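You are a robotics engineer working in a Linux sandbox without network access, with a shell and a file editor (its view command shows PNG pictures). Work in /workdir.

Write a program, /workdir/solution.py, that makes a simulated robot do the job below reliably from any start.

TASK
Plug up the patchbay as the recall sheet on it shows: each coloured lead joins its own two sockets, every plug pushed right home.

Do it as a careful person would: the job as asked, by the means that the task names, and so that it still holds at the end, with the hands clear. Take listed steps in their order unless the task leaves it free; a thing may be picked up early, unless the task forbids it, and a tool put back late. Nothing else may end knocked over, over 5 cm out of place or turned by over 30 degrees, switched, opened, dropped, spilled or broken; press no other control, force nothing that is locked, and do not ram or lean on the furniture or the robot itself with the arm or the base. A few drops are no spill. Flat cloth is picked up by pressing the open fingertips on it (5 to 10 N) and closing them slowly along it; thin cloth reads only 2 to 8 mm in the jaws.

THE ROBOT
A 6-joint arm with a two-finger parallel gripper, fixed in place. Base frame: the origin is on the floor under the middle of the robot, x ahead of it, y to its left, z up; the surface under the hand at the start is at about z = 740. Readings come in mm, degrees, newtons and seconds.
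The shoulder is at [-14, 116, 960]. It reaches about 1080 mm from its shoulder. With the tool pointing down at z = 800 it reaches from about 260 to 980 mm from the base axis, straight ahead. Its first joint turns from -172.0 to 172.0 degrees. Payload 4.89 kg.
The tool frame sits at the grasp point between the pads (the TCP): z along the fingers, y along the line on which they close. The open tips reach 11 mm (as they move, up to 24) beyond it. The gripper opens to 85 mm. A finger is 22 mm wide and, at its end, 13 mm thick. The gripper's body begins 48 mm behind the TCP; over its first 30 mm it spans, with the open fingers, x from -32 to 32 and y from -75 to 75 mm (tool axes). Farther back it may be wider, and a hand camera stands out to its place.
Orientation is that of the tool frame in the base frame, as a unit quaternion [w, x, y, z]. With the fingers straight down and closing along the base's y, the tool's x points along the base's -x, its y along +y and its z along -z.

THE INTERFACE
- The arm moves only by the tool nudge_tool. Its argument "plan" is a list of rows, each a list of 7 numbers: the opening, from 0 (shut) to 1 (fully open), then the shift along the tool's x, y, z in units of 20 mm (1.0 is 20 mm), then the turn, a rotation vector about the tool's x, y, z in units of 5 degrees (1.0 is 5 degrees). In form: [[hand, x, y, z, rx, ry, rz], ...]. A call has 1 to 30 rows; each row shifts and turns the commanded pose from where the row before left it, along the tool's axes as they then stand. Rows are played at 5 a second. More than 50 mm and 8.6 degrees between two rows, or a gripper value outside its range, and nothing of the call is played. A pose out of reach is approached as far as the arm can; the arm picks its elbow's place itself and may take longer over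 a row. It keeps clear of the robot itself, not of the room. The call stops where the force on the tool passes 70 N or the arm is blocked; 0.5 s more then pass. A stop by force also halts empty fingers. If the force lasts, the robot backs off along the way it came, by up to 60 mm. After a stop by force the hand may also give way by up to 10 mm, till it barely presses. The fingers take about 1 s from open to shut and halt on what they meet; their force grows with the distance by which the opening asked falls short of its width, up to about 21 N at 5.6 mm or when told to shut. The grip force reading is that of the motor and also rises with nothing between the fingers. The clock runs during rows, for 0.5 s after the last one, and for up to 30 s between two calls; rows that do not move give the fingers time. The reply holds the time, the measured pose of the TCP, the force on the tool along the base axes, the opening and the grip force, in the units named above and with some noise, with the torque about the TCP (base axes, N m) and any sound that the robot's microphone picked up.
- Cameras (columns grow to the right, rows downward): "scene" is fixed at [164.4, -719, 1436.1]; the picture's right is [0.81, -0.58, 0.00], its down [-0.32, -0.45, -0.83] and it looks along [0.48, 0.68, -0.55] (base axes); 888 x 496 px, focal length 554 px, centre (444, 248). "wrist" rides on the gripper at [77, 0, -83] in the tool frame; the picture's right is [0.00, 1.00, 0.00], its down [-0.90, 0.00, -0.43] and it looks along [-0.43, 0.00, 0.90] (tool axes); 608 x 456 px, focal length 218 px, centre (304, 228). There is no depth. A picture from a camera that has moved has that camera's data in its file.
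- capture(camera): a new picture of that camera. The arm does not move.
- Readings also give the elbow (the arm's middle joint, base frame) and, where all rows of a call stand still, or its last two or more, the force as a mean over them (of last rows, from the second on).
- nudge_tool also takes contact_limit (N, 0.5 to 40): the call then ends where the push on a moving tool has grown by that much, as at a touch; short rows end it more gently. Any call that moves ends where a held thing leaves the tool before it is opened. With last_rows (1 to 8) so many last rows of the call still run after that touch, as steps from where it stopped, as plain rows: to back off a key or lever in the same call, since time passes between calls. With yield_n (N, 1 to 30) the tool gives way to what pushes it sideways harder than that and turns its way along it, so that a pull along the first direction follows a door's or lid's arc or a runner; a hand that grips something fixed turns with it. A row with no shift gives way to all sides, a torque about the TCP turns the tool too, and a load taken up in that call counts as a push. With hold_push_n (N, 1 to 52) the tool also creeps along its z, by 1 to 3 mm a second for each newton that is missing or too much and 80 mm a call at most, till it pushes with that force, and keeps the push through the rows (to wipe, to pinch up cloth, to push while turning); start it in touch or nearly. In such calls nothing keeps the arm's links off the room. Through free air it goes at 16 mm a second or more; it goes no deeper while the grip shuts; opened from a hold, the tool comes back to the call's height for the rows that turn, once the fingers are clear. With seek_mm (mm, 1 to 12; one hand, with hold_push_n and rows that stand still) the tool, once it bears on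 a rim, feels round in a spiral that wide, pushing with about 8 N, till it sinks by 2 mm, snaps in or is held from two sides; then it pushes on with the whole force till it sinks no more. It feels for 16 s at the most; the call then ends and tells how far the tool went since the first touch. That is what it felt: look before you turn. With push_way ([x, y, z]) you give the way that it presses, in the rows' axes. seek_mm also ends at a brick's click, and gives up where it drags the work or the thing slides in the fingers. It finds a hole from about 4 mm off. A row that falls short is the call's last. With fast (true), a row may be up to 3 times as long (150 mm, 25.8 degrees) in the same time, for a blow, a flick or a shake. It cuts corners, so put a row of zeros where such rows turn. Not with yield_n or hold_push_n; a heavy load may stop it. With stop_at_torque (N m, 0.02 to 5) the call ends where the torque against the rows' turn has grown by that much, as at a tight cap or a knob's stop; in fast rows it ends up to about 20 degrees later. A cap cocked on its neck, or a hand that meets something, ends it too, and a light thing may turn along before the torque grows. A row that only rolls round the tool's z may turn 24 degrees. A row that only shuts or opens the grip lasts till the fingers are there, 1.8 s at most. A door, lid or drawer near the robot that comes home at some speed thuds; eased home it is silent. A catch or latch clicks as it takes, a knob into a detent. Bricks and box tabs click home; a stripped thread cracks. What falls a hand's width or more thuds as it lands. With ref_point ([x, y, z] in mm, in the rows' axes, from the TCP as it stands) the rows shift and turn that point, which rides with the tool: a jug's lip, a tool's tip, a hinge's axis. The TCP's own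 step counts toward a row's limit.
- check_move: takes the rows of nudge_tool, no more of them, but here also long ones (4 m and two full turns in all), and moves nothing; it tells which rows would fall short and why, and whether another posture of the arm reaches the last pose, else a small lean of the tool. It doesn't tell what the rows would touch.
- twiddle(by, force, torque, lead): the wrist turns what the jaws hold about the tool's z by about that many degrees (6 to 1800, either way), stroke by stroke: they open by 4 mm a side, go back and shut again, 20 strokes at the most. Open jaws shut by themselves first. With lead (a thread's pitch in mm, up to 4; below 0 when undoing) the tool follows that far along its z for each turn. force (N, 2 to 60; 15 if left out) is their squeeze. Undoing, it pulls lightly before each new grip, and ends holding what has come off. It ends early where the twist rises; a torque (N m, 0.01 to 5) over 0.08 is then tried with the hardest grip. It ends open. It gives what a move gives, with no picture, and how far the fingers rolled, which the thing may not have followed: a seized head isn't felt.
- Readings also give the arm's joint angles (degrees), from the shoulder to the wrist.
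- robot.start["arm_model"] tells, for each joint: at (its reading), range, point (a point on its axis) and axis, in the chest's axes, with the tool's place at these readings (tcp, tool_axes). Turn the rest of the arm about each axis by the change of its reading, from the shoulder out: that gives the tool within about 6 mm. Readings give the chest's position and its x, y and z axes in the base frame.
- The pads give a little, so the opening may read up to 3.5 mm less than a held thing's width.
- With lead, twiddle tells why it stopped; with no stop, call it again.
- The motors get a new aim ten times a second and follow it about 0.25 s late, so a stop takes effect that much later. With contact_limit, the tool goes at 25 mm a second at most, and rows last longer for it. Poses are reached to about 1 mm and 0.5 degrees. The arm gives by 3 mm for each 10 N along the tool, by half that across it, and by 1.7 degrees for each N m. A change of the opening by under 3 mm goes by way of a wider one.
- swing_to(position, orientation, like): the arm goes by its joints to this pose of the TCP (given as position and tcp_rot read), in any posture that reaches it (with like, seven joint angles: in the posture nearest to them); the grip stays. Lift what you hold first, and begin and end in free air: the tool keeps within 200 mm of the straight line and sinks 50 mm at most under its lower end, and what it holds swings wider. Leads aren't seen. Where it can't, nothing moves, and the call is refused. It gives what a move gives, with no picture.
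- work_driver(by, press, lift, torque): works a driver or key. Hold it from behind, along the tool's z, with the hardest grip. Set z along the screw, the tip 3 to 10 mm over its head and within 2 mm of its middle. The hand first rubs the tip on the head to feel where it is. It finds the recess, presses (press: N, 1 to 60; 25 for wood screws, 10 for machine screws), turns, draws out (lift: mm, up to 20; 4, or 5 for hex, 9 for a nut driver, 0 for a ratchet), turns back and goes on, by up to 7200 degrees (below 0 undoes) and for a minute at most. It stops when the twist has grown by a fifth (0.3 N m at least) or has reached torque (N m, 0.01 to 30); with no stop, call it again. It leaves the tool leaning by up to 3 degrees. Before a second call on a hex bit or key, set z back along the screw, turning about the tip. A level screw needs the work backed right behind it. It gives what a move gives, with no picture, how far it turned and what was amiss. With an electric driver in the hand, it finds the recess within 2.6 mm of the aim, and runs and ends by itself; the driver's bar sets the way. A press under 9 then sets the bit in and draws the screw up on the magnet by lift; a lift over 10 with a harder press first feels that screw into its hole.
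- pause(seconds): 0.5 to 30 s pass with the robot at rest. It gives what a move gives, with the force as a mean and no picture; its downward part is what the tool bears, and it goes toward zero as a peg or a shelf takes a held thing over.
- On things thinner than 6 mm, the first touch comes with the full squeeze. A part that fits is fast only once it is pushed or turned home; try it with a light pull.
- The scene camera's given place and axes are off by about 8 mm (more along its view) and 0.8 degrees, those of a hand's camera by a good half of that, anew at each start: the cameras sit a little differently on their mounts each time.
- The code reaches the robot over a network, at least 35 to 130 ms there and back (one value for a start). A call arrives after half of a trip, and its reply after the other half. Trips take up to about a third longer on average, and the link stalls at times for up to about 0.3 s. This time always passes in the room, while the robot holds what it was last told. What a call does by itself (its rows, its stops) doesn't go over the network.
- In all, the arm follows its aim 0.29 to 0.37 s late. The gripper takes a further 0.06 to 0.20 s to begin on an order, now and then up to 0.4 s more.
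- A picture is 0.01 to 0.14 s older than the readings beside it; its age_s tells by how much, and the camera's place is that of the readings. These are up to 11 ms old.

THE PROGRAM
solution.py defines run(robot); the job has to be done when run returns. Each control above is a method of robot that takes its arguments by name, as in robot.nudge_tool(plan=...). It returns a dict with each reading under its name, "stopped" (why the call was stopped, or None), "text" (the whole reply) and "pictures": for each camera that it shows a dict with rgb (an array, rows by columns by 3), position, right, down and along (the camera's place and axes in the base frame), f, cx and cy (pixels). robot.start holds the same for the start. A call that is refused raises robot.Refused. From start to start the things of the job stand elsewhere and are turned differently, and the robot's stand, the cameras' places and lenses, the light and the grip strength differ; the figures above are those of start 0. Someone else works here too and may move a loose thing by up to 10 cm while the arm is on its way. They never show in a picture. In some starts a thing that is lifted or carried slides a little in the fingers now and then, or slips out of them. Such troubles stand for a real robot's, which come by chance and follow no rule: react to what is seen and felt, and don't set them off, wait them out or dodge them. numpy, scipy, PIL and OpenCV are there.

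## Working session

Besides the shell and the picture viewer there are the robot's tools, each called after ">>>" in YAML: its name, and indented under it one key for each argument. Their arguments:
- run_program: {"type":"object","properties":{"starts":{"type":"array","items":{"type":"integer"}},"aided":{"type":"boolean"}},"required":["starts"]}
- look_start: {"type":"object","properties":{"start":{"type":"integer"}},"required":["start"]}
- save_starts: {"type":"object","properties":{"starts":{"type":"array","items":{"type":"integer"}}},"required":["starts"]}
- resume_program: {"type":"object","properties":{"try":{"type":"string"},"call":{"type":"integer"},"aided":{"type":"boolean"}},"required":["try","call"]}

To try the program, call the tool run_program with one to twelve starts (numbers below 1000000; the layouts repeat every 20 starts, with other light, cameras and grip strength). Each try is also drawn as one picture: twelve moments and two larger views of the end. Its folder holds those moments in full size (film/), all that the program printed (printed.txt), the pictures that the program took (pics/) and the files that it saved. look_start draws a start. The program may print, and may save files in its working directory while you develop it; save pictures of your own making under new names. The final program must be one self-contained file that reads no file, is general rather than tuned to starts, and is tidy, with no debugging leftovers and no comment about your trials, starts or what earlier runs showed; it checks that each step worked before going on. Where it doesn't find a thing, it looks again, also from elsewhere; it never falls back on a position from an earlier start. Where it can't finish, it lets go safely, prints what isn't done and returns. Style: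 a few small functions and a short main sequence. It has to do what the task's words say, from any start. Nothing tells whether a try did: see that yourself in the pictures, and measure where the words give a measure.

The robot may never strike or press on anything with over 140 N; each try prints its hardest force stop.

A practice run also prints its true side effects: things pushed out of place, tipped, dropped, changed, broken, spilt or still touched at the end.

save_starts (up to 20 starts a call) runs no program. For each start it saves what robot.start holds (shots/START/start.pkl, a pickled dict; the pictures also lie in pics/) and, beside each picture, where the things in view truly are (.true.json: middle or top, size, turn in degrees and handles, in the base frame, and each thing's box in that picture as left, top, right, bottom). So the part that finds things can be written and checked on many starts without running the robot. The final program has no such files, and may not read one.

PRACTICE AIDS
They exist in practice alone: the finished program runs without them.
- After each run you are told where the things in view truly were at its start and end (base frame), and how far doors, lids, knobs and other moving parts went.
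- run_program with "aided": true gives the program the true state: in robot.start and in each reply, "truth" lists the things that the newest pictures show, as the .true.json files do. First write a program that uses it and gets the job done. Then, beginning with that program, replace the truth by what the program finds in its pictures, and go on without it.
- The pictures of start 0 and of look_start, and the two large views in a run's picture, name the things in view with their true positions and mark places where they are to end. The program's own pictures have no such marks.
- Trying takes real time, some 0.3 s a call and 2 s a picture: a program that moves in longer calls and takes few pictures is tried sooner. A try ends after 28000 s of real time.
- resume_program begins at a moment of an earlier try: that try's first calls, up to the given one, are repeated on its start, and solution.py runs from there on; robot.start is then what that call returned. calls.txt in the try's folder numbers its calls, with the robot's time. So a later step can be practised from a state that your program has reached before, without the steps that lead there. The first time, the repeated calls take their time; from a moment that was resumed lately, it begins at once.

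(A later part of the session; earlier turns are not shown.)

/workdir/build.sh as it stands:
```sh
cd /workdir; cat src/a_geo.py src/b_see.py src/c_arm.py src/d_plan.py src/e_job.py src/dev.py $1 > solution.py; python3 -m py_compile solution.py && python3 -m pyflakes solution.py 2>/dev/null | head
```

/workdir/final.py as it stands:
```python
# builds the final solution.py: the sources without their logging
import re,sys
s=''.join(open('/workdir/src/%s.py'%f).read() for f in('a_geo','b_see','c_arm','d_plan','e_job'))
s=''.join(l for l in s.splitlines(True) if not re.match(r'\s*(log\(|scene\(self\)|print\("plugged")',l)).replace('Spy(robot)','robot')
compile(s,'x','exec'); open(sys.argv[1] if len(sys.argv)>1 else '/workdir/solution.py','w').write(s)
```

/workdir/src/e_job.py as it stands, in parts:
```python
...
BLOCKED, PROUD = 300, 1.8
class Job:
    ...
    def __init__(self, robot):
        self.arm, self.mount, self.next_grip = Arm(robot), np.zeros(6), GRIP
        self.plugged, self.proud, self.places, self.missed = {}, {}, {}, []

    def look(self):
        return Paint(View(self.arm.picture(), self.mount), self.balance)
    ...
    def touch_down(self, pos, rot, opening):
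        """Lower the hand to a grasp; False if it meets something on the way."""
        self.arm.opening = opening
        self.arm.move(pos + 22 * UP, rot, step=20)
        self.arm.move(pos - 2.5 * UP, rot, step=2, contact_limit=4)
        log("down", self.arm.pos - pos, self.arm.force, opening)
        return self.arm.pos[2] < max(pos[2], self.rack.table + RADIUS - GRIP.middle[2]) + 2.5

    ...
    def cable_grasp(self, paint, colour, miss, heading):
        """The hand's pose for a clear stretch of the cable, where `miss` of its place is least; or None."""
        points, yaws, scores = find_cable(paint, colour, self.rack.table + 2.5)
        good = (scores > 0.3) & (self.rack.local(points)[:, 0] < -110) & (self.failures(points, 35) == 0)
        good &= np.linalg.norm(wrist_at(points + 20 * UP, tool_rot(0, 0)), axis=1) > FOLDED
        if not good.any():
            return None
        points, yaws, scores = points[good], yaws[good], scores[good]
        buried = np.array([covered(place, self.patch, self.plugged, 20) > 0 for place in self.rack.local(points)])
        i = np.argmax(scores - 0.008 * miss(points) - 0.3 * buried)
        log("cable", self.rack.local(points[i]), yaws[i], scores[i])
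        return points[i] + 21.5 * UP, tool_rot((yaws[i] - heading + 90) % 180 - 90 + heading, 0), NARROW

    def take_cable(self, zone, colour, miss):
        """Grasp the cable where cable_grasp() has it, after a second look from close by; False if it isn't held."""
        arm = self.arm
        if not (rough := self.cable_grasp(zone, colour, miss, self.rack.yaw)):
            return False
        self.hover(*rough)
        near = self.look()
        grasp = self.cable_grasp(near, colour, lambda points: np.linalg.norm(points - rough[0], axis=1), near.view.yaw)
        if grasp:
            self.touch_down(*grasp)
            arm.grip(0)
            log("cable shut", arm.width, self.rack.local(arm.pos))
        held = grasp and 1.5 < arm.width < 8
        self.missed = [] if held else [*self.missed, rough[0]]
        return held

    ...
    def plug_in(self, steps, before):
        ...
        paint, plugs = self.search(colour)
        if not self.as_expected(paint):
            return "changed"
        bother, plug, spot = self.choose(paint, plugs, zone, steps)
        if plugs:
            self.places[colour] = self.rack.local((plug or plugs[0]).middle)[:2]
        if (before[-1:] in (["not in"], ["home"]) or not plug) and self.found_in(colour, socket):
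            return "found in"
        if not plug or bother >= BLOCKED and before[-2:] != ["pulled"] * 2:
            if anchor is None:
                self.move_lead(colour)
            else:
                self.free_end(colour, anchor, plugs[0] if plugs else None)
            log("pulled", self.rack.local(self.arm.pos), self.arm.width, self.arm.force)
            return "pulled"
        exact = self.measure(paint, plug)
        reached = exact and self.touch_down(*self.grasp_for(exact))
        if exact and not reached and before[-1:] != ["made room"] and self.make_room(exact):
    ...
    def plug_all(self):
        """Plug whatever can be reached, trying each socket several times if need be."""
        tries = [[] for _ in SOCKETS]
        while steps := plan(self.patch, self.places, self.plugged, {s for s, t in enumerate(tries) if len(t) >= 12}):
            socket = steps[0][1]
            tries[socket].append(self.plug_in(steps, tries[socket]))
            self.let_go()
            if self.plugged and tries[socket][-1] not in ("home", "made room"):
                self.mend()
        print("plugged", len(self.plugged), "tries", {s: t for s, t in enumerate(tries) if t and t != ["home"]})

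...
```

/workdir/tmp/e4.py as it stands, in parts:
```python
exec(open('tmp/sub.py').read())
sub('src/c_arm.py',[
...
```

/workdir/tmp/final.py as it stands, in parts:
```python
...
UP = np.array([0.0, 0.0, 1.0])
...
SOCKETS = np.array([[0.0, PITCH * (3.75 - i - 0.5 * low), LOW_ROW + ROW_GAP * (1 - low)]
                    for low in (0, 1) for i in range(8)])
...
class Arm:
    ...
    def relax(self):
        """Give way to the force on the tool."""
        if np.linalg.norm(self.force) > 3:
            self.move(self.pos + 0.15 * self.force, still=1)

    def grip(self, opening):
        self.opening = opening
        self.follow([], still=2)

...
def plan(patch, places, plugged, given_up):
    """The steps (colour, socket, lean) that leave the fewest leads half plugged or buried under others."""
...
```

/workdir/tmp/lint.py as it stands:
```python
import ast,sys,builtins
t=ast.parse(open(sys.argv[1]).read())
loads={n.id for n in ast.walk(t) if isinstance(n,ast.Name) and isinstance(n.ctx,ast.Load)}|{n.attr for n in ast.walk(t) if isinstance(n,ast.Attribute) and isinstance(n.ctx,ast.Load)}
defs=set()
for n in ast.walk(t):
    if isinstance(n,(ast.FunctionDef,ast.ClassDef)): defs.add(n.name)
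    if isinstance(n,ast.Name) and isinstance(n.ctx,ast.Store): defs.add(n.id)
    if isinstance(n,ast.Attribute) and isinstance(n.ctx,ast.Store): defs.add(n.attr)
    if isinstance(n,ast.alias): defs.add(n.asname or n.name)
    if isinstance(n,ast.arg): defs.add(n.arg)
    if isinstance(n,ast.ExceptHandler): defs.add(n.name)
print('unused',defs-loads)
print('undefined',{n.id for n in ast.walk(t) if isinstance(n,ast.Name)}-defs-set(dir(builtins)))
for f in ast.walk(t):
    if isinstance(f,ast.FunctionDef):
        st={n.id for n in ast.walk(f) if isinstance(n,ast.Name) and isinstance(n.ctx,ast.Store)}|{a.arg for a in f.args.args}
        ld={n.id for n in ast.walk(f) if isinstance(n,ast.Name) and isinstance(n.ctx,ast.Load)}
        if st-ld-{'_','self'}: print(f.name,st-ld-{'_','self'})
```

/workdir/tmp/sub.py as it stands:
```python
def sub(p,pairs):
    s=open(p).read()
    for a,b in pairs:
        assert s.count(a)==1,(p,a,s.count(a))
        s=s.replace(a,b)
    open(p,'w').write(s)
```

```bash
cd /workdir && cp -r src src_old8 && python3 - <<'E'
exec(open('tmp/sub.py').read())
sub('src/e_job.py',[
('points[i] + 21.5 * UP','points[i] + 23 * UP'),
('''            self.touch_down(*grasp)
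            arm.grip(0)
''','''            self.touch_down(*grasp)
            arm.relax()
            arm.grip(0)
'''),
('''        if not plug or bother >= BLOCKED and before[-2:] != ["pulled"] * 2:
''','''        misses = list(takewhile(lambda outcome: outcome != "pulled", before[::-1])).count("missed")
        if not plug or misses > 1 or (bother >= BLOCKED and before[-2:] != ["pulled"] * 2):
'''),
('''        self.plugged, self.proud, self.places, self.missed = {}, {}, {}, []
''','''        self.plugged, self.proud, self.places, self.missed = {}, {}, {}, []
        self.tries = [[] for _ in SOCKETS]
'''),
('''        tries = [[] for _ in SOCKETS]
        while steps := plan(self.patch, self.places, self.plugged, {s for s, t in enumerate(tries) if len(t) >= 12}):
''','''        tries = self.tries
        while steps := plan(self.patch, self.places, self.plugged, {s for s, t in enumerate(tries) if len(t) >= 20}):
'''),
])
E
sh build.sh; python3 final.py tmp/final.py; python3 tmp/lint.py tmp/final.py; awk 'length>120' tmp/final.py; wc -l tmp/final.py; grep -n "#" tmp/final.py; grep -nE "log|print|open\(|pickle|truth" tmp/final.py; sed -n '/^class Job/,$p' tmp/final.py | sed -n '/def plug_in/,$p'
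```

```text
unused {'run', '_', '__init__'}
undefined set()
1085 tmp/final.py
18:# The patchbay: two staggered rows of eight sockets, each row beside a light label strip.
142:# The leads' hues and how far they may stray; the white lead has none.
147:# A plug along its axis, from the middle of its coloured barrel, and the barrel's radius.
193:        self.hue = np.where(clipped[..., 0] & (hue > 270), np.maximum(hue, 320), hue)  # glaring pink reads as purple
196:        self.around = np.minimum(self.median(51), np.maximum(shade, 205)) + 1  # on glare, white shows by its shadow
256:# Spots, as for skin(), on the coloured barrel, the black boot, the cable, and where the colour must not show.
299:# Points on the edges of a plug's colour, as for skin(), each with its way out along and across the axis.
388:# The hand's forward tilt on a plug, its sideways lean under a taken socket, and its openings round a plug.
390:# Where a plug sits in the hand, in level axes at the TCP, and the corners of the hand in its own axes.
394:# The least distance of the wrist from the shoulder that keeps the arm clear of the robot's body.
514:# How far from the panel the loops of plugged leads reach.
558:# Heights of a plug over the table: carried past the sockets, and with its whole lead hanging free.
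560:# The bother from which a plug counts as blocked, and the gap from which it counts as not home.
778:        if self.holds_plug() and self.has_room(back, arm.rot):  # its tip may lie under another lead
821:        if grip.colour == "white" and seen.rise > grip.rise + 2:  # its shaded front is easily seen too far forward
860:            if arm.snaps > snaps and arm.force @ inward > -10:  # stopped by the catch, short of the very end
195:        shade = cv2.morphologyEx(self.value, cv2.MORPH_OPEN, np.ones((25, 25)))
214:        return np.where(self.highlights, cv2.morphologyEx(mask, cv2.MORPH_CLOSE, np.ones((13, 13))), mask)
1076:        print("Nothing is plugged: the patchbay or its recall sheet was not found.")
1082:        print("Stopped, as the robot refused a move:", refusal)
1085:    print("Not plugged right home: " + ", ".join(undone) if undone else "Every lead is plugged as the sheet shows.")
    def plug_in(self, steps, before):
        """Try the first of the steps; tells what came of it, as `before` does for the earlier tries."""
        colour, socket, lean = steps[0]
        self.next_grip = grip_for(lean)
        anchor = next((s for s, c in self.plugged.items() if c == colour), None)
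        zone = self.look_down(-260, SOCKETS[socket, 1]) if anchor is None else None
        paint, plugs = self.search(colour)
        if not self.as_expected(paint):
            return "changed"
        bother, plug, spot = self.choose(paint, plugs, zone, steps)
        if plugs:
            self.places[colour] = self.rack.local((plug or plugs[0]).middle)[:2]
        if (before[-1:] in (["not in"], ["home"]) or not plug) and self.found_in(colour, socket):
            return "found in"
        misses = list(takewhile(lambda outcome: outcome != "pulled", before[::-1])).count("missed")
        if not plug or misses > 1 or (bother >= BLOCKED and before[-2:] != ["pulled"] * 2):
            if anchor is None:
                self.move_lead(colour)
            else:
                self.free_end(colour, anchor, plugs[0] if plugs else None)
            return "pulled"
        exact = self.measure(paint, plug)
        reached = exact and self.touch_down(*self.grasp_for(exact))
        if exact and not reached and before[-1:] != ["made room"] and self.make_room(exact):
            return "made room"
        if not (grip := reached and self.pick(exact)):
            self.missed.append(plug.middle)
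            return "missed"
        self.missed, snaps = [], self.arm.snaps
        ready = not misfit(self.arm.rot, exact) and (not spot or self.lay_partner(grip, socket, spot))
        held = ready and self.enter(grip, socket, lean)
        if held and self.push_home(held, socket, lean, snaps):
            self.plugged[socket] = colour
            return "home"
        self.put_down(colour, socket)
        return "not in"

    def found_in(self, colour, socket):
        """Whether the socket has its plug after all; if that stands out, it is pushed home."""
        paint = self.look_at_panel(SOCKETS[socket, 1])
        gap = self.gap(paint, colour, socket)
        if gap is None or not shows(paint, self.seated(colour, socket, gap)):
            return False
        self.plugged[socket] = colour
        if gap > PROUD:
            self.press_again(socket, gap)
        return socket in self.plugged

    def inspect(self):
        """Look along the panel, and note how far any plug stands out of its socket."""
        gaps = {}
        for y in (-130, 0, 130):
            paint = self.look_at_panel(y)
            self.as_expected(paint)
            for socket, colour in self.plugged.items():
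                if abs(SOCKETS[socket, 1] - y) < 110 and (gap := self.gap(paint, colour, socket)) is not None:
                    gaps[socket] = min(gap, gaps.get(socket, gap))
        usual = np.median([0, 0, *gaps.values()])
        self.proud = {socket: gap for socket, gap in gaps.items() if socket in self.plugged and gap > usual + PROUD}

    def press_again(self, socket, gap):
        """Push home a plug that has crept out of its socket."""
        colour, lean = self.plugged[socket], lean_for(socket, self.plugged)
        if lean is not None:
            pos, rot = hand_pose(grip_for(lean), self.seated(colour, socket, gap), lean)
            self.arm.opening = OPEN
            self.arm.move(pos - 150 * rot[:, 2], rot)
            self.arm.move(pos - 10 * rot[:, 2], step=5, contact_limit=6)
            if not self.push_home(self.regrip(colour, socket, gap, lean), socket, lean, self.arm.snaps):
                self.put_down(self.plugged.pop(socket), socket)
            self.let_go()

    def mend(self):
        """Inspect the plugs and push home those that stand out, until none does or that is of no use."""
        self.inspect()
        for _ in range(2):
            if self.proud:
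                for socket, gap in self.proud.items():
                    self.press_again(socket, gap)
                self.inspect()

    def plug_all(self):
        """Plug whatever can be reached, trying each socket several times if need be."""
        tries = self.tries
        while steps := plan(self.patch, self.places, self.plugged, {s for s, t in enumerate(tries) if len(t) >= 20}):
            socket = steps[0][1]
            tries[socket].append(self.plug_in(steps, tries[socket]))
            self.let_go()
            if self.plugged and tries[socket][-1] not in ("home", "made room"):
                self.mend()

    def finish(self):
        """Plug, inspect and mend, a few times over if need be."""
        for _ in range(3):
            self.plug_all()
            self.mend()
            if not self.undone():
                break
        self.arm.move(self.rack.at([-250, 0, 350]))

    def undone(self):
        home = set(self.plugged) - set(self.proud)
        return [colour for colour, ends in self.patch.items() if not home.issuperset(ends)]


def run(robot):
    job = Job(robot)
    if not (job.find_rack() and job.find_patch()):
        print("Nothing is plugged: the patchbay or its recall sheet was not found.")
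        return
    try:
        job.find_leads()
        job.finish()
    except robot.Refused as refusal:
        print("Stopped, as the robot refused a move:", refusal)
        job.let_go()
    undone = job.undone()
    print("Not plugged right home: " + ", ".join(undone) if undone else "Every lead is plugged as the sheet shows.")
```

```bash
cd /workdir && python3 final.py && python3 tmp/lint.py solution.py; awk 'length>120' solution.py | wc -l; wc solution.py; cat solution.py
```

```text
unused {'__init__', '_', 'run'}
undefined set()
0
 1085  7069 55133 solution.py
"""Plug up the patchbay as its recall sheet shows.

The hand camera finds the rack and reads the sheet. Then, socket by socket, the hand takes a plug by its barrel, sees
how it sits in the fingers and pushes it in until it snaps home. A lead that lies under others is drawn clear first.
Lengths are in mm, angles in degrees and forces in N.
"""
from functools import cache
from itertools import pairwise, takewhile

import cv2
import numpy as np
from scipy import ndimage
from scipy.optimize import least_squares, linear_sum_assignment
from scipy.spatial.transform import Rotation

UP = np.array([0.0, 0.0, 1.0])

# The patchbay: two staggered rows of eight sockets, each row beside a light label strip.
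PITCH, ROW_GAP, LOW_ROW = 52.0, 50.0, 62.5
SOCKETS = np.array([[0.0, PITCH * (3.75 - i - 0.5 * low), LOW_ROW + ROW_GAP * (1 - low)]
                    for low in (0, 1) for i in range(8)])


def turn(axis, degrees):
    return Rotation.from_euler(axis, degrees, degrees=True).as_matrix()


def wrap(degrees):
    return (degrees + 180) % 360 - 180


def patch_of(xs, ys):
    """The points of a level grid, as offsets."""
    return np.array([(x, y, 0) for x in xs for y in ys], float)


def tool_rot(yaw, tilt):
    """The tool heading `yaw`, its fingers swung forward from straight down by `tilt`."""
    return turn("z", yaw) @ turn("y", -tilt) @ np.diag([-1.0, 1.0, -1.0])


class View:
    """A picture with its camera; `mount` corrects the camera's given place and axes."""

    def __init__(self, picture, mount=np.zeros(6)):
        self.picture, self.rgb, self.f = picture, picture["rgb"], picture["f"]
        axes = np.column_stack([picture[k] for k in ("right", "down", "along")])
        self.eye = picture["position"] + axes @ mount[:3]
        self.axes = axes @ Rotation.from_rotvec(mount[3:], degrees=True).as_matrix()
        self.centre = np.array([picture["cx"], picture["cy"]]) - 0.5
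        self.yaw = np.degrees(np.arctan2(-axes[0, 0], axes[1, 0]))

    def pixel(self, points):
        q = (points - self.eye) @ self.axes
        return self.centre + self.f * q[..., :2] / np.maximum(q[..., 2:], 1e-3)

    def sample(self, image, points):
        uv = self.pixel(points).astype(np.float32)
        return cv2.remap(image, uv[..., 0], uv[..., 1], cv2.INTER_LINEAR)

    def grey(self):
        return self.rgb.astype(np.float32).mean(axis=2)


class Rack:
    """The rack's frame: origin on the table under the middle of the sockets, x into the panel."""

    def __init__(self, pose):
        self.pose, self.origin, self.yaw = np.array(pose), np.array(pose[:3]), pose[3]
        self.axes = turn("z", self.yaw)
        self.inward, self.table = self.axes[:, 0], pose[2]

    def at(self, local):
        return self.origin + np.asarray(local, float) @ self.axes.T

    def local(self, point):
        return (point - self.origin) @ self.axes


def spot_rack(view, table):
    """Search the table for the two light strips on the dark panel; gives the rack and its contrast."""
    along = np.linspace(-215, 215, 15)
    strips = (LOW_ROW - 14.6, LOW_ROW + ROW_GAP + 14.6)
    light = [(y, z) for y in np.r_[along, [-218, 218] * 3] for z in strips]
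    dark = [(y, z) for y in along for z in (30, 75, 100, 142)] + [(y, z) for y in [-229, 229] * 3 for z in strips]
    y, z = np.array(light + dark).T
    grey = cv2.GaussianBlur(view.grey(), (0, 0), 0.7)

    def best(xs, ys, yaws):
        found = []
        for yaw in yaws:
            places = np.stack(np.meshgrid(xs, ys, [table]), -1).reshape(-1, 1, 3)
            seen = np.minimum(view.sample(grey, places + np.column_stack([0 * y, y, z]) @ turn("z", yaw).T), 130)
            score = seen[:, :len(light)].mean(1) - seen[:, len(light):].mean(1)
            found.append((score.max(), *places[score.argmax(), 0], yaw))
        return max(found)

    _, x0, y0, _, yaw = best(np.arange(450, 1100, 8), np.arange(-450, 451, 15), np.arange(-30, 31, 3))
    near = np.arange(-20, 21)
    score, *pose = best(x0 + near, y0 + 2 * near, yaw + near[::2] / 5)
    return Rack(pose), score


def nut_pattern(step):
    """A socket's hexagonal nut with its dark hole, and the part of it that is compared."""
    y, z = np.meshgrid(*[np.arange(-8, 8.01, step)] * 2)
    flats = np.max([abs(y * np.cos(a) + z * np.sin(a)) for a in np.radians([30, 90, 150])], axis=0)
    nut = cv2.GaussianBlur(((flats < 6.4) & (np.hypot(y, z) > 3.5)).astype(np.float32), (0, 0), 0.5 / step)
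    return nut, ((abs(z) < 5.5) & (abs(y) < 8)).astype(np.float32)


def find_nuts(view, rack, reach):
    """The pixels of the empty sockets seen within `reach` mm of where the rack has them."""
    step, grey, found = 0.25, np.sqrt(view.grey()), {}
    nut, mask = nut_pattern(step)
    y, z = np.meshgrid(*[np.arange(-8 - reach, 8.01 + reach, step)] * 2)
    for i, socket in enumerate(SOCKETS):
        points = rack.at(socket + np.stack([0 * y, y, z], -1))
        fit = cv2.matchTemplate(view.sample(grey, points), nut, cv2.TM_CCOEFF_NORMED, mask=mask)
        fit = np.nan_to_num(fit, posinf=0, neginf=0)
        row, col = np.unravel_index(fit.argmax(), fit.shape)
        if fit.max() > 0.75 and 0 < min(row, col) and max(row, col) < len(fit) - 1:
            found[i] = view.pixel(points[row + len(nut) // 2, col + len(nut) // 2])
    return found


def calibrate(pictures, rack, mount, doubt=(500, 500, 500, 100, 25, 25, 25, 3, 3, 3)):
    """Fit the rack's pose and the hand camera's mount to the sockets in these pictures; counts those seen."""
    x = guess = np.r_[rack.pose, mount]
    for reach in (10, 4):
        nuts = [find_nuts(View(p, x[4:]), Rack(x[:4]), reach) for p in pictures]

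        def misses(x):
            places = Rack(x[:4]).at(SOCKETS)
            off = [View(p, x[4:]).pixel(places[list(n)]) - list(n.values()) for p, n in zip(pictures, nuts) if n]
            return np.concatenate([*map(np.ravel, off), (x - guess) / doubt])

        x = least_squares(misses, x, loss="soft_l1", f_scale=0.3).x
    return Rack(x[:4]), x[4:], min(map(len, nuts))


# The leads' hues and how far they may stray; the white lead has none.
HUES = {"red": (1, 14), "orange": (24, 14), "yellow": (52, 19), "green": (134, 22), "blue": (223, 20),
        "purple": (270, 20), "pink": (328, 21)}
COLOURS = [*HUES, "white"]

# A plug along its axis, from the middle of its coloured barrel, and the barrel's radius.
BOOT_END, BARREL_END, BARREL_FRONT, COLLAR, RADIUS = -24.5, -15.1, 14.8, 19.0, 7.0


def hue_and_chroma(rgb):
    hsv = cv2.cvtColor(rgb.astype(np.float32), cv2.COLOR_RGB2HSV)
    return hsv[..., 0], hsv[..., 1] * hsv[..., 2], hsv[..., 2]


def hue_gap(hue, colour):
    return abs(wrap(hue - HUES[colour][0]))


def grey_gains(pixels):
    """The gains for red, green and blue that turn the bulk of these pixels grey."""
    bulk = np.median(pixels.reshape(-1, 3), axis=0)
    return bulk.mean() / bulk


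def read_sheet(view, rack):
    """The sheet's diagram as {colour: (lower socket, upper socket)}; None unless its two rows of dots pair up."""
    y, up = np.meshgrid(np.arange(230.0, -231, -1), np.arange(300.0, 140, -1))
    flat = view.sample(view.rgb, rack.at(np.stack([18 + 0.353 * up, y, 150 + 0.935 * up], -1)))
    hue, chroma, _ = hue_and_chroma(cv2.blur(flat * grey_gains(flat), (7, 7)))
    across = SOCKETS[:, 1] * 48 / PITCH
    lattices = [(np.repeat([row, row + round(62.5 * size)], 8), np.round(col - across * size).astype(int))
                for row in range(30, 85) for col in range(215, 246) for size in (0.96, 0.98, 1, 1.02, 1.04)]
    dots = max(lattices, key=lambda lattice: chroma[lattice].sum())
    hue, chroma = hue[dots], chroma[dots]
    cost = np.array([hue_gap(hue, c) for c in HUES] + [10 * chroma])
    upper, lower = (linear_sum_assignment(cost[:, row:row + 8])[1] + row for row in (0, 8))
    if cost[range(7), upper[:7]].max() > 35 or abs(wrap(hue[upper] - hue[lower]))[:7].max() > 15:
        return None
    return {c: (int(lower[i]), int(upper[i])) for i, c in enumerate(COLOURS)}


class Paint:
    """How strongly each pixel of a view shows each lead's colour."""

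    def __init__(self, view, balance):
        self.view, rgb = view, cv2.GaussianBlur(view.rgb * balance, (0, 0), 0.6)
        _, chroma, value = hue_and_chroma(rgb)
        greys = rgb[(chroma < 0.12 * value) & (value > 50)]
        gains = grey_gains(greys)
        hue, self.chroma, self.value = hue_and_chroma(np.minimum(rgb * gains, 255 * min(gains * balance)))
        clipped = cv2.dilate(view.rgb, None) > 245
        self.hue = np.where(clipped[..., 0] & (hue > 270), np.maximum(hue, 320), hue)  # glaring pink reads as purple
        self.highlights = clipped.any(axis=2) & (self.chroma > 0.08 * self.value)
        shade = cv2.morphologyEx(self.value, cv2.MORPH_OPEN, np.ones((25, 25)))
        self.around = np.minimum(self.median(51), np.maximum(shade, 205)) + 1  # on glare, white shows by its shadow
        self.dark = np.clip(2.2 - 3 * self.value / self.around, 0, 1)
        self.grey = np.median(greys)

    def median(self, size):
        return cv2.medianBlur(np.uint8(np.clip(self.value, 0, 255)), size).astype(np.float32)

    def strength(self, colour):
        if colour == "white":
            return np.maximum(self.value - 2.5 * self.chroma, 0)
        return self.chroma * np.clip((HUES[colour][1] - hue_gap(self.hue, colour)) / 6, 0, 1)

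    def mask(self, colour, white=0.95):
        if colour == "white":
            lit = np.clip(self.value / 25 - 3, 0, 1)
            return np.clip((self.strength(colour) / self.around - white) / 0.15, 0, 1) * lit
        vivid = 0.12 if colour == "pink" else 0.3
        mask = np.clip((self.strength(colour) / (self.value + 20) - vivid) / 0.1, 0, 1)
        return np.where(self.highlights, cv2.morphologyEx(mask, cv2.MORPH_CLOSE, np.ones((13, 13))), mask)

    def cable(self, colour):
        return self.mask(colour, white=1.08)

    def bare(self, but=None):
        """Where nothing but the grey table shows, or the lead of that colour."""
        tinted = np.clip((self.chroma / (self.value + 20) - 0.15) / 0.1, 0, 1)
        uneven = cv2.dilate(np.clip((abs(self.value - self.median(15)) / self.around - 0.15) / 0.1, 0, 1), None)
        bare = (1 - np.max([tinted, uneven, self.cable("white")], axis=0)) * (self.value > 0.3 * self.grey)
        return (np.maximum(bare, cv2.dilate(self.cable(but), np.ones((5, 5)))) if but else bare).astype(np.float32)


class Plug:
    """A plug's pose: the middle of its barrel, and the yaw and rise of its axis in degrees."""

    def __init__(self, colour, pose, score=0.0):
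        self.colour, self.pose, self.score = colour, np.array(pose, float), score
        self.middle, (self.yaw, self.rise) = self.pose[:3], self.pose[3:]
        yaw, rise = np.radians(self.pose[3:])
        self.axis = np.array([np.cos(yaw) * np.cos(rise), np.sin(yaw) * np.cos(rise), np.sin(rise)])
        self.side = np.array([-np.sin(yaw), np.cos(yaw), 0])

    def axes(self):
        return turn("z", self.yaw) @ turn("y", -self.rise)

    def moved(self, rot, shift):
        x, y, z = rot @ self.axis
        angles = np.degrees([np.arctan2(y, x), np.arcsin(z)])
        return Plug(self.colour, [*(rot @ self.middle + shift), *angles], self.score)


def skin(middle, axis, eye, spots):
    """Points on plugs, given as (along the axis, radius, angle from the side that faces the eye)."""
    middle, axis = middle[..., None, :], axis[..., None, :]
    across = np.cross(axis, eye - middle)
    across /= np.linalg.norm(across, axis=-1, keepdims=True)
    along, radius, angle = spots.T[..., None]
    angle = np.radians(angle)
    return middle + along * axis + radius * (np.cos(angle) * np.cross(across, axis) + np.sin(angle) * across)


# Spots, as for skin(), on the coloured barrel, the black boot, the cable, and where the colour must not show.
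LOOK_SPOTS = [[(s, RADIUS, a) for s in (-10, -5, 0, 5, 10, 13) for a in (-40, 0, 40)],
              [(s, 3.5, a) for s in (-22, -20, -18) for a in (-15, 15)],
              [(s, 2.5, 0) for s in (-29, -32, -35)],
              [(s, 10, a) for s in (-8, 0, 8) for a in (-90, 90)] + [(17.5, RADIUS, 0)]
              + [(s, 3, 0) for s in (26, 32, 40)]]


def likeness(paint, mask, middles, axes):
    """From 0 to 1, how much the picture looks like a plug of the mask's colour at each pose."""
    view = paint.view
    barrel, boot, cable, bare = (
        view.sample(image, skin(middles, axes, view.eye, np.array(spots, float))).mean(-1)
        for image, spots in zip((mask, paint.dark * (1 - mask), mask, mask), LOOK_SPOTS))
    return barrel * (0.3 + 0.7 * boot) * (0.7 + 0.3 * cable) * (1 - 0.9 * bare)


def shows(paint, plug):
    """Whether the picture has the plug's colour where its barrel should be."""
    barrel = skin(plug.middle[None], plug.axis, paint.view.eye, np.array(LOOK_SPOTS[0], float))
    return paint.view.sample(paint.mask(plug.colour), barrel).mean() > 0.6


def find_plugs(paint, colour, height):
    """The plugs of this colour that lie about level at this height, the likeliest first."""
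    view, mask = paint.view, paint.mask(colour)
    x, y = np.meshgrid(np.arange(-120, 300, 1.5), np.arange(-330, 330, 1.5))
    ground = np.array([*view.eye[:2], height]) + np.stack([x, y, 0 * x], -1) @ turn("z", view.yaw).T
    thick = cv2.blur(view.sample(mask, ground), (7, 7))
    middles = ground[(thick > 0.7) & (np.linalg.norm(ground - view.eye, axis=-1) < 1.9 * (view.eye[2] - height))]
    middles = middles[::len(middles) // 2500 + 1]
    if not len(middles):
        return []
    yaws = np.arange(-180, 180, 8)
    scores = np.array([likeness(paint, mask, middles, turn("z", yaw)[:, 0]) for yaw in yaws])
    plugs = []
    while scores.max() > 0.4 and len(plugs) < 4:
        k, i = np.unravel_index(scores.argmax(), scores.shape)
        plugs.append(Plug(colour, [*middles[i], yaws[k], 0], scores.max()))
        scores[:, np.linalg.norm(middles - middles[i], axis=1) < 12] = 0
    return plugs


# Points on the edges of a plug's colour, as for skin(), each with its way out along and across the axis.
EDGES = np.array([(s, RADIUS, a, 0, 1) for s in np.linspace(-11, 13, 9) for a in (-90, 90)]
                 + [(BARREL_FRONT, RADIUS, a, 1, 0) for a in np.linspace(-40, 40, 7)]
                 + [(BARREL_END, 4.2, a, -1, 0) for a in np.linspace(-30, 30, 5)]
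                 + [(BOOT_END, 2.6, a, 1, 0) for a in (-20, 0, 20)])
ENDS = EDGES[:, 3] != 0
REAR = ENDS & (EDGES[:, 0] < 0)


def outline(plug, eye):
    """The edge points of a plug as seen from `eye`, and points 1 mm outside of these."""
    graze = np.degrees(np.arccos(RADIUS / max(np.linalg.norm(np.cross(plug.axis, eye - plug.middle)), 20)))
    inside = np.column_stack([EDGES[:, :2], np.clip(EDGES[:, 2], -graze, graze)])
    outside = inside + np.pad(EDGES[:, 3:], ((0, 0), (0, 1)))
    return skin(plug.middle, plug.axis, eye, inside), skin(plug.middle, plug.axis, eye, outside)
< truncated lines 319-803 >
...tart[:2], self.rack.table + CARRY + 20], **pace):
            return True
        if arm.width > 1.5:
            arm.move(start + 5 * UP, step=5, contact_limit=12)
        arm.grip(OPEN)
        return False

    def lay_partner(self, grip, socket, spot):
        """Lift the whole lead, and lower it so that its free plug comes to lie at the spot."""
        (x, y), y0 = spot, SOCKETS[socket, 1]
        start, hang = self.rack.local(self.arm.pos), np.array([x + 80, y0 + 1.08 * (y - y0), HANG])
        path = [[np.clip(start[0], -200, -130), start[1], HANG + 40], hang + 40 * UP, hang]
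        if not self.arm.follow([self.holding(grip, place) for place in path], step=28, still=3):
            return False
        self.places[grip.colour] = np.array(spot)
        return self.arm.move(*self.holding(grip, [-85, y0, CARRY]), step=22)

    def see_grip(self, grip):
        """Measure the held plug and the sockets anew; None if the plug can't go in as it is held."""
        picture = self.arm.picture()
        self.rack = calibrate([picture], self.rack, self.mount, [4, 4, 0.01, 0.5] + [0.01] * 6)[0]
        paint = Paint(View({**picture, **self.arm.camera}, self.mount), self.balance)
        seen = fit_plug([paint], grip, [1.5, 0.01, 1, 0.01, 10], ENDS)
        if grip.colour == "white" and seen.rise > grip.rise + 2:  # its shaded front is easily seen too far forward
            seen = fit_plug([paint], grip, [1.5, 0.01, 1, 0.01, 0.01], REAR)
        return seen if self.holds_plug() and seen.score > 0.4 and -25 < seen.rise < 9 else None

    def enter(self, grip, socket, lean):
        """Bring the held plug's tip into the socket; gives where it sits in the hand, or None."""
        arm, inward = self.arm, self.rack.inward

        def pose(out):
            return hand_pose(grip, self.seated(grip.colour, socket, out), lean)

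        pos, rot = pose(48)
        above = pos + self.rack.axes @ [-18, -0.6 * lean, CARRY - SOCKETS[socket, 2]]
        if not arm.follow([(above, rot), (pos, rot)], step=20, still=1):
            return None
        for reach in (4, 6, 8):
            if not (grip := self.see_grip(grip)):
                return None
            arm.settle(*pose(35))
            arm.move(*pose(20), step=1.5, contact_limit=8)
            if 24 < (pose(0)[0] - arm.pos) @ inward < 33:
                arm.follow([], still=3, hold_push_n=9, seek_mm=reach, push_way=(arm.rot.T @ inward).tolist())
            if (pose(0)[0] - arm.pos) @ inward < 24:
                return grip
            arm.move(*pose(48), step=10, still=1)
        return None

    def gap(self, paint, colour, socket):
        """How far the plug stands out of its socket; None if it isn't seen there."""
        fits = [fit_plug([paint], self.seated(colour, socket, out), [6] + [0.01] * 4, ENDS) for out in range(0, 25, 6)]
        plug = max(fits, key=lambda fit: fit.score)
        return -self.rack.local(plug.middle)[0] - COLLAR if plug.score > 0.45 else None

    def push_home(self, grip, socket, lean, snaps):
        """Push until the plug snaps home, taking a new hold where that is needed; else draw it out again."""
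        arm, inward = self.arm, self.rack.inward
        for _ in range(3):
            home = hand_pose(grip, self.seated(grip.colour, socket), lean)[0]
            arm.move(arm.pos + ((home - arm.pos) @ inward + 6) * inward, step=1.5, contact_limit=21, still=1)
            if arm.snaps > snaps and arm.force @ inward > -10:  # stopped by the catch, short of the very end
                arm.move(arm.pos + 4.5 * inward, step=1.5, still=1)
            short = (home - arm.pos) @ inward
            if arm.snaps > snaps and short < 2.5:
                return True
            arm.relax()
            arm.grip(OPEN)
            gap = self.gap(self.look(), grip.colour, socket)
            if gap is not None and gap < 1.5:
                return True
            grip = self.regrip(grip.colour, socket, max(short, 2) if gap is None else gap, lean)
            if not self.holds_plug():
                break
        if not arm.move(arm.pos - 45 * inward, step=3, contact_limit=20):
            arm.grip(OPEN)
        return False

    def regrip(self, colour, socket, gap, lean):
        """Take hold of a plug that stands out of its socket."""
        grip = Plug(colour, grip_for(lean).pose + [2, 0, 0, 0, 0])
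        self.arm.settle(*hand_pose(grip, self.seated(colour, socket, gap), lean))
        self.arm.grip(0)
        return grip

    def spot_beside(self, paint, colour, socket):
        """The best spot on either side of a socket, and that side."""
        return min((*self.clear_spot(paint, colour, socket, side), side) for side in (1, -1))[1:]

    def put_down(self, colour, socket):
        """Lay what the fingers still hold on a clear part of the table."""
        arm = self.arm
        arm.follow([], still=4)
        self.places[colour] = self.rack.local(arm.pos)[:2]
        if arm.opening == 0 and arm.width > 1.5 and self.lift():
            spot, side = self.spot_beside(self.look_down(-260, SOCKETS[socket, 1]), None, socket)
            arm.follow([self.holding(GRIP, [*spot, z], 80 * side) for z in (CARRY, 55)], step=25)
            arm.move(*self.holding(GRIP, [*spot, RADIUS], 80 * side), step=4, contact_limit=3)
            self.places[colour] = np.array(spot)

    def cable_grasp(self, paint, colour, miss, heading):
        """The hand's pose for a clear stretch of the cable, where `miss` of its place is least; or None."""
        points, yaws, scores = find_cable(paint, colour, self.rack.table + 2.5)
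        good = (scores > 0.3) & (self.rack.local(points)[:, 0] < -110) & (self.failures(points, 35) == 0)
        good &= np.linalg.norm(wrist_at(points + 20 * UP, tool_rot(0, 0)), axis=1) > FOLDED
        if not good.any():
            return None
        points, yaws, scores = points[good], yaws[good], scores[good]
        buried = np.array([covered(place, self.patch, self.plugged, 20) > 0 for place in self.rack.local(points)])
        i = np.argmax(scores - 0.008 * miss(points) - 0.3 * buried)
        return points[i] + 23 * UP, tool_rot((yaws[i] - heading + 90) % 180 - 90 + heading, 0), NARROW

    def take_cable(self, zone, colour, miss):
        """Grasp the cable where cable_grasp() has it, after a second look from close by; False if it isn't held."""
        arm = self.arm
        if not (rough := self.cable_grasp(zone, colour, miss, self.rack.yaw)):
            return False
        self.hover(*rough)
        near = self.look()
        grasp = self.cable_grasp(near, colour, lambda points: np.linalg.norm(points - rough[0], axis=1), near.view.yaw)
        if grasp:
            self.touch_down(*grasp)
            arm.relax()
            arm.grip(0)
        held = grasp and 1.5 < arm.width < 8
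        self.missed = [] if held else [*self.missed, rough[0]]
        return held

    def move_lead(self, colour):
        """Draw an unplugged lead out by its bend, and lay it down beside the rack, askew so that its plugs part."""
        arm, rack, plugs = self.arm, self.rack, self.rack.at([*self.places[colour], 0])
        zone = self.look_down(-290, self.places[colour][1])
        if not self.take_cable(zone, colour, lambda points: off_far_end(points, plugs)):
            return
        others = [self.places[c][1] for c in self.patch if c != colour and c not in self.plugged.values()]
        sides = sorted((-325, 325), key=lambda y: abs(y - self.places[colour][1]))
        y = max(sides, key=lambda y: min([130] + [abs(y - other) for other in others]))
        dx, dy, _ = plugs - arm.pos
        yaw = wrap(heading_of(arm.rot) - np.degrees(np.arctan2(dy, dx)) - np.copysign(50, y))
        rot = tool_rot(rack.yaw + np.clip(yaw, -100, 100), 0)
        path = [(-240, rack.local(arm.pos)[1], 440), (-200, y, 440), (-20, y, 390), (-50, y, 310), (-230, y, 210)]
        if arm.follow([(arm.pos + 280 * UP, arm.rot)] + [(rack.at(p), rot) for p in path], step=28):
            arm.move(rack.at([-300, y, 45]), step=22)
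            self.places[colour] = np.array([-100, 0.9 * y])
        else:
            self.places[colour] = rack.local(arm.pos)[:2]
            arm.move(rack.at([-260, self.places[colour][1], 45]), step=22)

    def free_end(self, colour, socket, plug):
        """Draw the free end of a half plugged lead to a clear spot, its plug pointing away from the socket."""
        arm, rack, anchor = self.arm, self.rack, self.seated(colour, socket).middle
        y0 = SOCKETS[socket, 1]

        def miss(points):
            return abs(np.linalg.norm(points - plug.middle, axis=1) - 55) if plug else off_far_end(points, anchor)

        zone = self.look_down(-300, y0)
        if not self.take_cable(zone, colour, miss):
            return
        (x, y), side = self.spot_beside(zone, colour, socket)
        onward = plug.middle - arm.pos if plug else arm.pos - anchor
        rot = tool_rot(rack.yaw + side * (80 if -arm.rot[:, 0] @ onward > 0 else -100), 0)
        clear = rack.at([-310, np.clip(rack.local(arm.pos)[1], y0 - 150, y0 + 150), 110])
        path = [(arm.pos + 25 * UP, arm.rot), (clear, arm.rot), (rack.at([x, y - 30 * side, 110]), rot),
                (rack.at([x, y - 55 * side, 45]), rot)]
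        if not arm.follow(path, step=5, contact_limit=7):
            arm.move(np.r_[arm.pos[:2], rack.table + 45], step=5, contact_limit=7)
        self.places[colour] = rack.local(arm.pos)[:2] + [0, 50 * side]

    def plug_in(self, steps, before):
        """Try the first of the steps; tells what came of it, as `before` does for the earlier tries."""
        colour, socket, lean = steps[0]
        self.next_grip = grip_for(lean)
        anchor = next((s for s, c in self.plugged.items() if c == colour), None)
        zone = self.look_down(-260, SOCKETS[socket, 1]) if anchor is None else None
        paint, plugs = self.search(colour)
        if not self.as_expected(paint):
            return "changed"
        bother, plug, spot = self.choose(paint, plugs, zone, steps)
        if plugs:
            self.places[colour] = self.rack.local((plug or plugs[0]).middle)[:2]
        if (before[-1:] in (["not in"], ["home"]) or not plug) and self.found_in(colour, socket):
            return "found in"
        misses = list(takewhile(lambda outcome: outcome != "pulled", before[::-1])).count("missed")
        if not plug or misses > 1 or (bother >= BLOCKED and before[-2:] != ["pulled"] * 2):
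            if anchor is None:
                self.move_lead(colour)
            else:
                self.free_end(colour, anchor, plugs[0] if plugs else None)
            return "pulled"
        exact = self.measure(paint, plug)
        reached = exact and self.touch_down(*self.grasp_for(exact))
        if exact and not reached and before[-1:] != ["made room"] and self.make_room(exact):
            return "made room"
        if not (grip := reached and self.pick(exact)):
            self.missed.append(plug.middle)
            return "missed"
        self.missed, snaps = [], self.arm.snaps
        ready = not misfit(self.arm.rot, exact) and (not spot or self.lay_partner(grip, socket, spot))
        held = ready and self.enter(grip, socket, lean)
        if held and self.push_home(held, socket, lean, snaps):
            self.plugged[socket] = colour
            return "home"
        self.put_down(colour, socket)
        return "not in"

    def found_in(self, colour, socket):
        """Whether the socket has its plug after all; if that stands out, it is pushed home."""
        paint = self.look_at_panel(SOCKETS[socket, 1])
        gap = self.gap(paint, colour, socket)
        if gap is None or not shows(paint, self.seated(colour, socket, gap)):
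            return False
        self.plugged[socket] = colour
        if gap > PROUD:
            self.press_again(socket, gap)
        return socket in self.plugged

    def inspect(self):
        """Look along the panel, and note how far any plug stands out of its socket."""
        gaps = {}
        for y in (-130, 0, 130):
            paint = self.look_at_panel(y)
            self.as_expected(paint)
            for socket, colour in self.plugged.items():
                if abs(SOCKETS[socket, 1] - y) < 110 and (gap := self.gap(paint, colour, socket)) is not None:
                    gaps[socket] = min(gap, gaps.get(socket, gap))
        usual = np.median([0, 0, *gaps.values()])
        self.proud = {socket: gap for socket, gap in gaps.items() if socket in self.plugged and gap > usual + PROUD}

    def press_again(self, socket, gap):
        """Push home a plug that has crept out of its socket."""
        colour, lean = self.plugged[socket], lean_for(socket, self.plugged)
        if lean is not None:
            pos, rot = hand_pose(grip_for(lean), self.seated(colour, socket, gap), lean)
            self.arm.opening = OPEN
            self.arm.move(pos - 150 * rot[:, 2], rot)
            self.arm.move(pos - 10 * rot[:, 2], step=5, contact_limit=6)
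            if not self.push_home(self.regrip(colour, socket, gap, lean), socket, lean, self.arm.snaps):
                self.put_down(self.plugged.pop(socket), socket)
            self.let_go()

    def mend(self):
        """Inspect the plugs and push home those that stand out, until none does or that is of no use."""
        self.inspect()
        for _ in range(2):
            if self.proud:
                for socket, gap in self.proud.items():
                    self.press_again(socket, gap)
                self.inspect()

    def plug_all(self):
        """Plug whatever can be reached, trying each socket several times if need be."""
        tries = self.tries
        while steps := plan(self.patch, self.places, self.plugged, {s for s, t in enumerate(tries) if len(t) >= 20}):
            socket = steps[0][1]
            tries[socket].append(self.plug_in(steps, tries[socket]))
            self.let_go()
            if self.plugged and tries[socket][-1] not in ("home", "made room"):
                self.mend()

    def finish(self):
        """Plug, inspect and mend, a few times over if need be."""
        for _ in range(3):
            self.plug_all()
            self.mend()
            if not self.undone():
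                break
        self.arm.move(self.rack.at([-250, 0, 350]))

    def undone(self):
        home = set(self.plugged) - set(self.proud)
        return [colour for colour, ends in self.patch.items() if not home.issuperset(ends)]


def run(robot):
    job = Job(robot)
    if not (job.find_rack() and job.find_patch()):
        print("Nothing is plugged: the patchbay or its recall sheet was not found.")
        return
    try:
        job.find_leads()
        job.finish()
    except robot.Refused as refusal:
        print("Stopped, as the robot refused a move:", refusal)
        job.let_go()
    undone = job.undone()
    print("Not plugged right home: " + ", ".join(undone) if undone else "Every lead is plugged as the sheet shows.")
```

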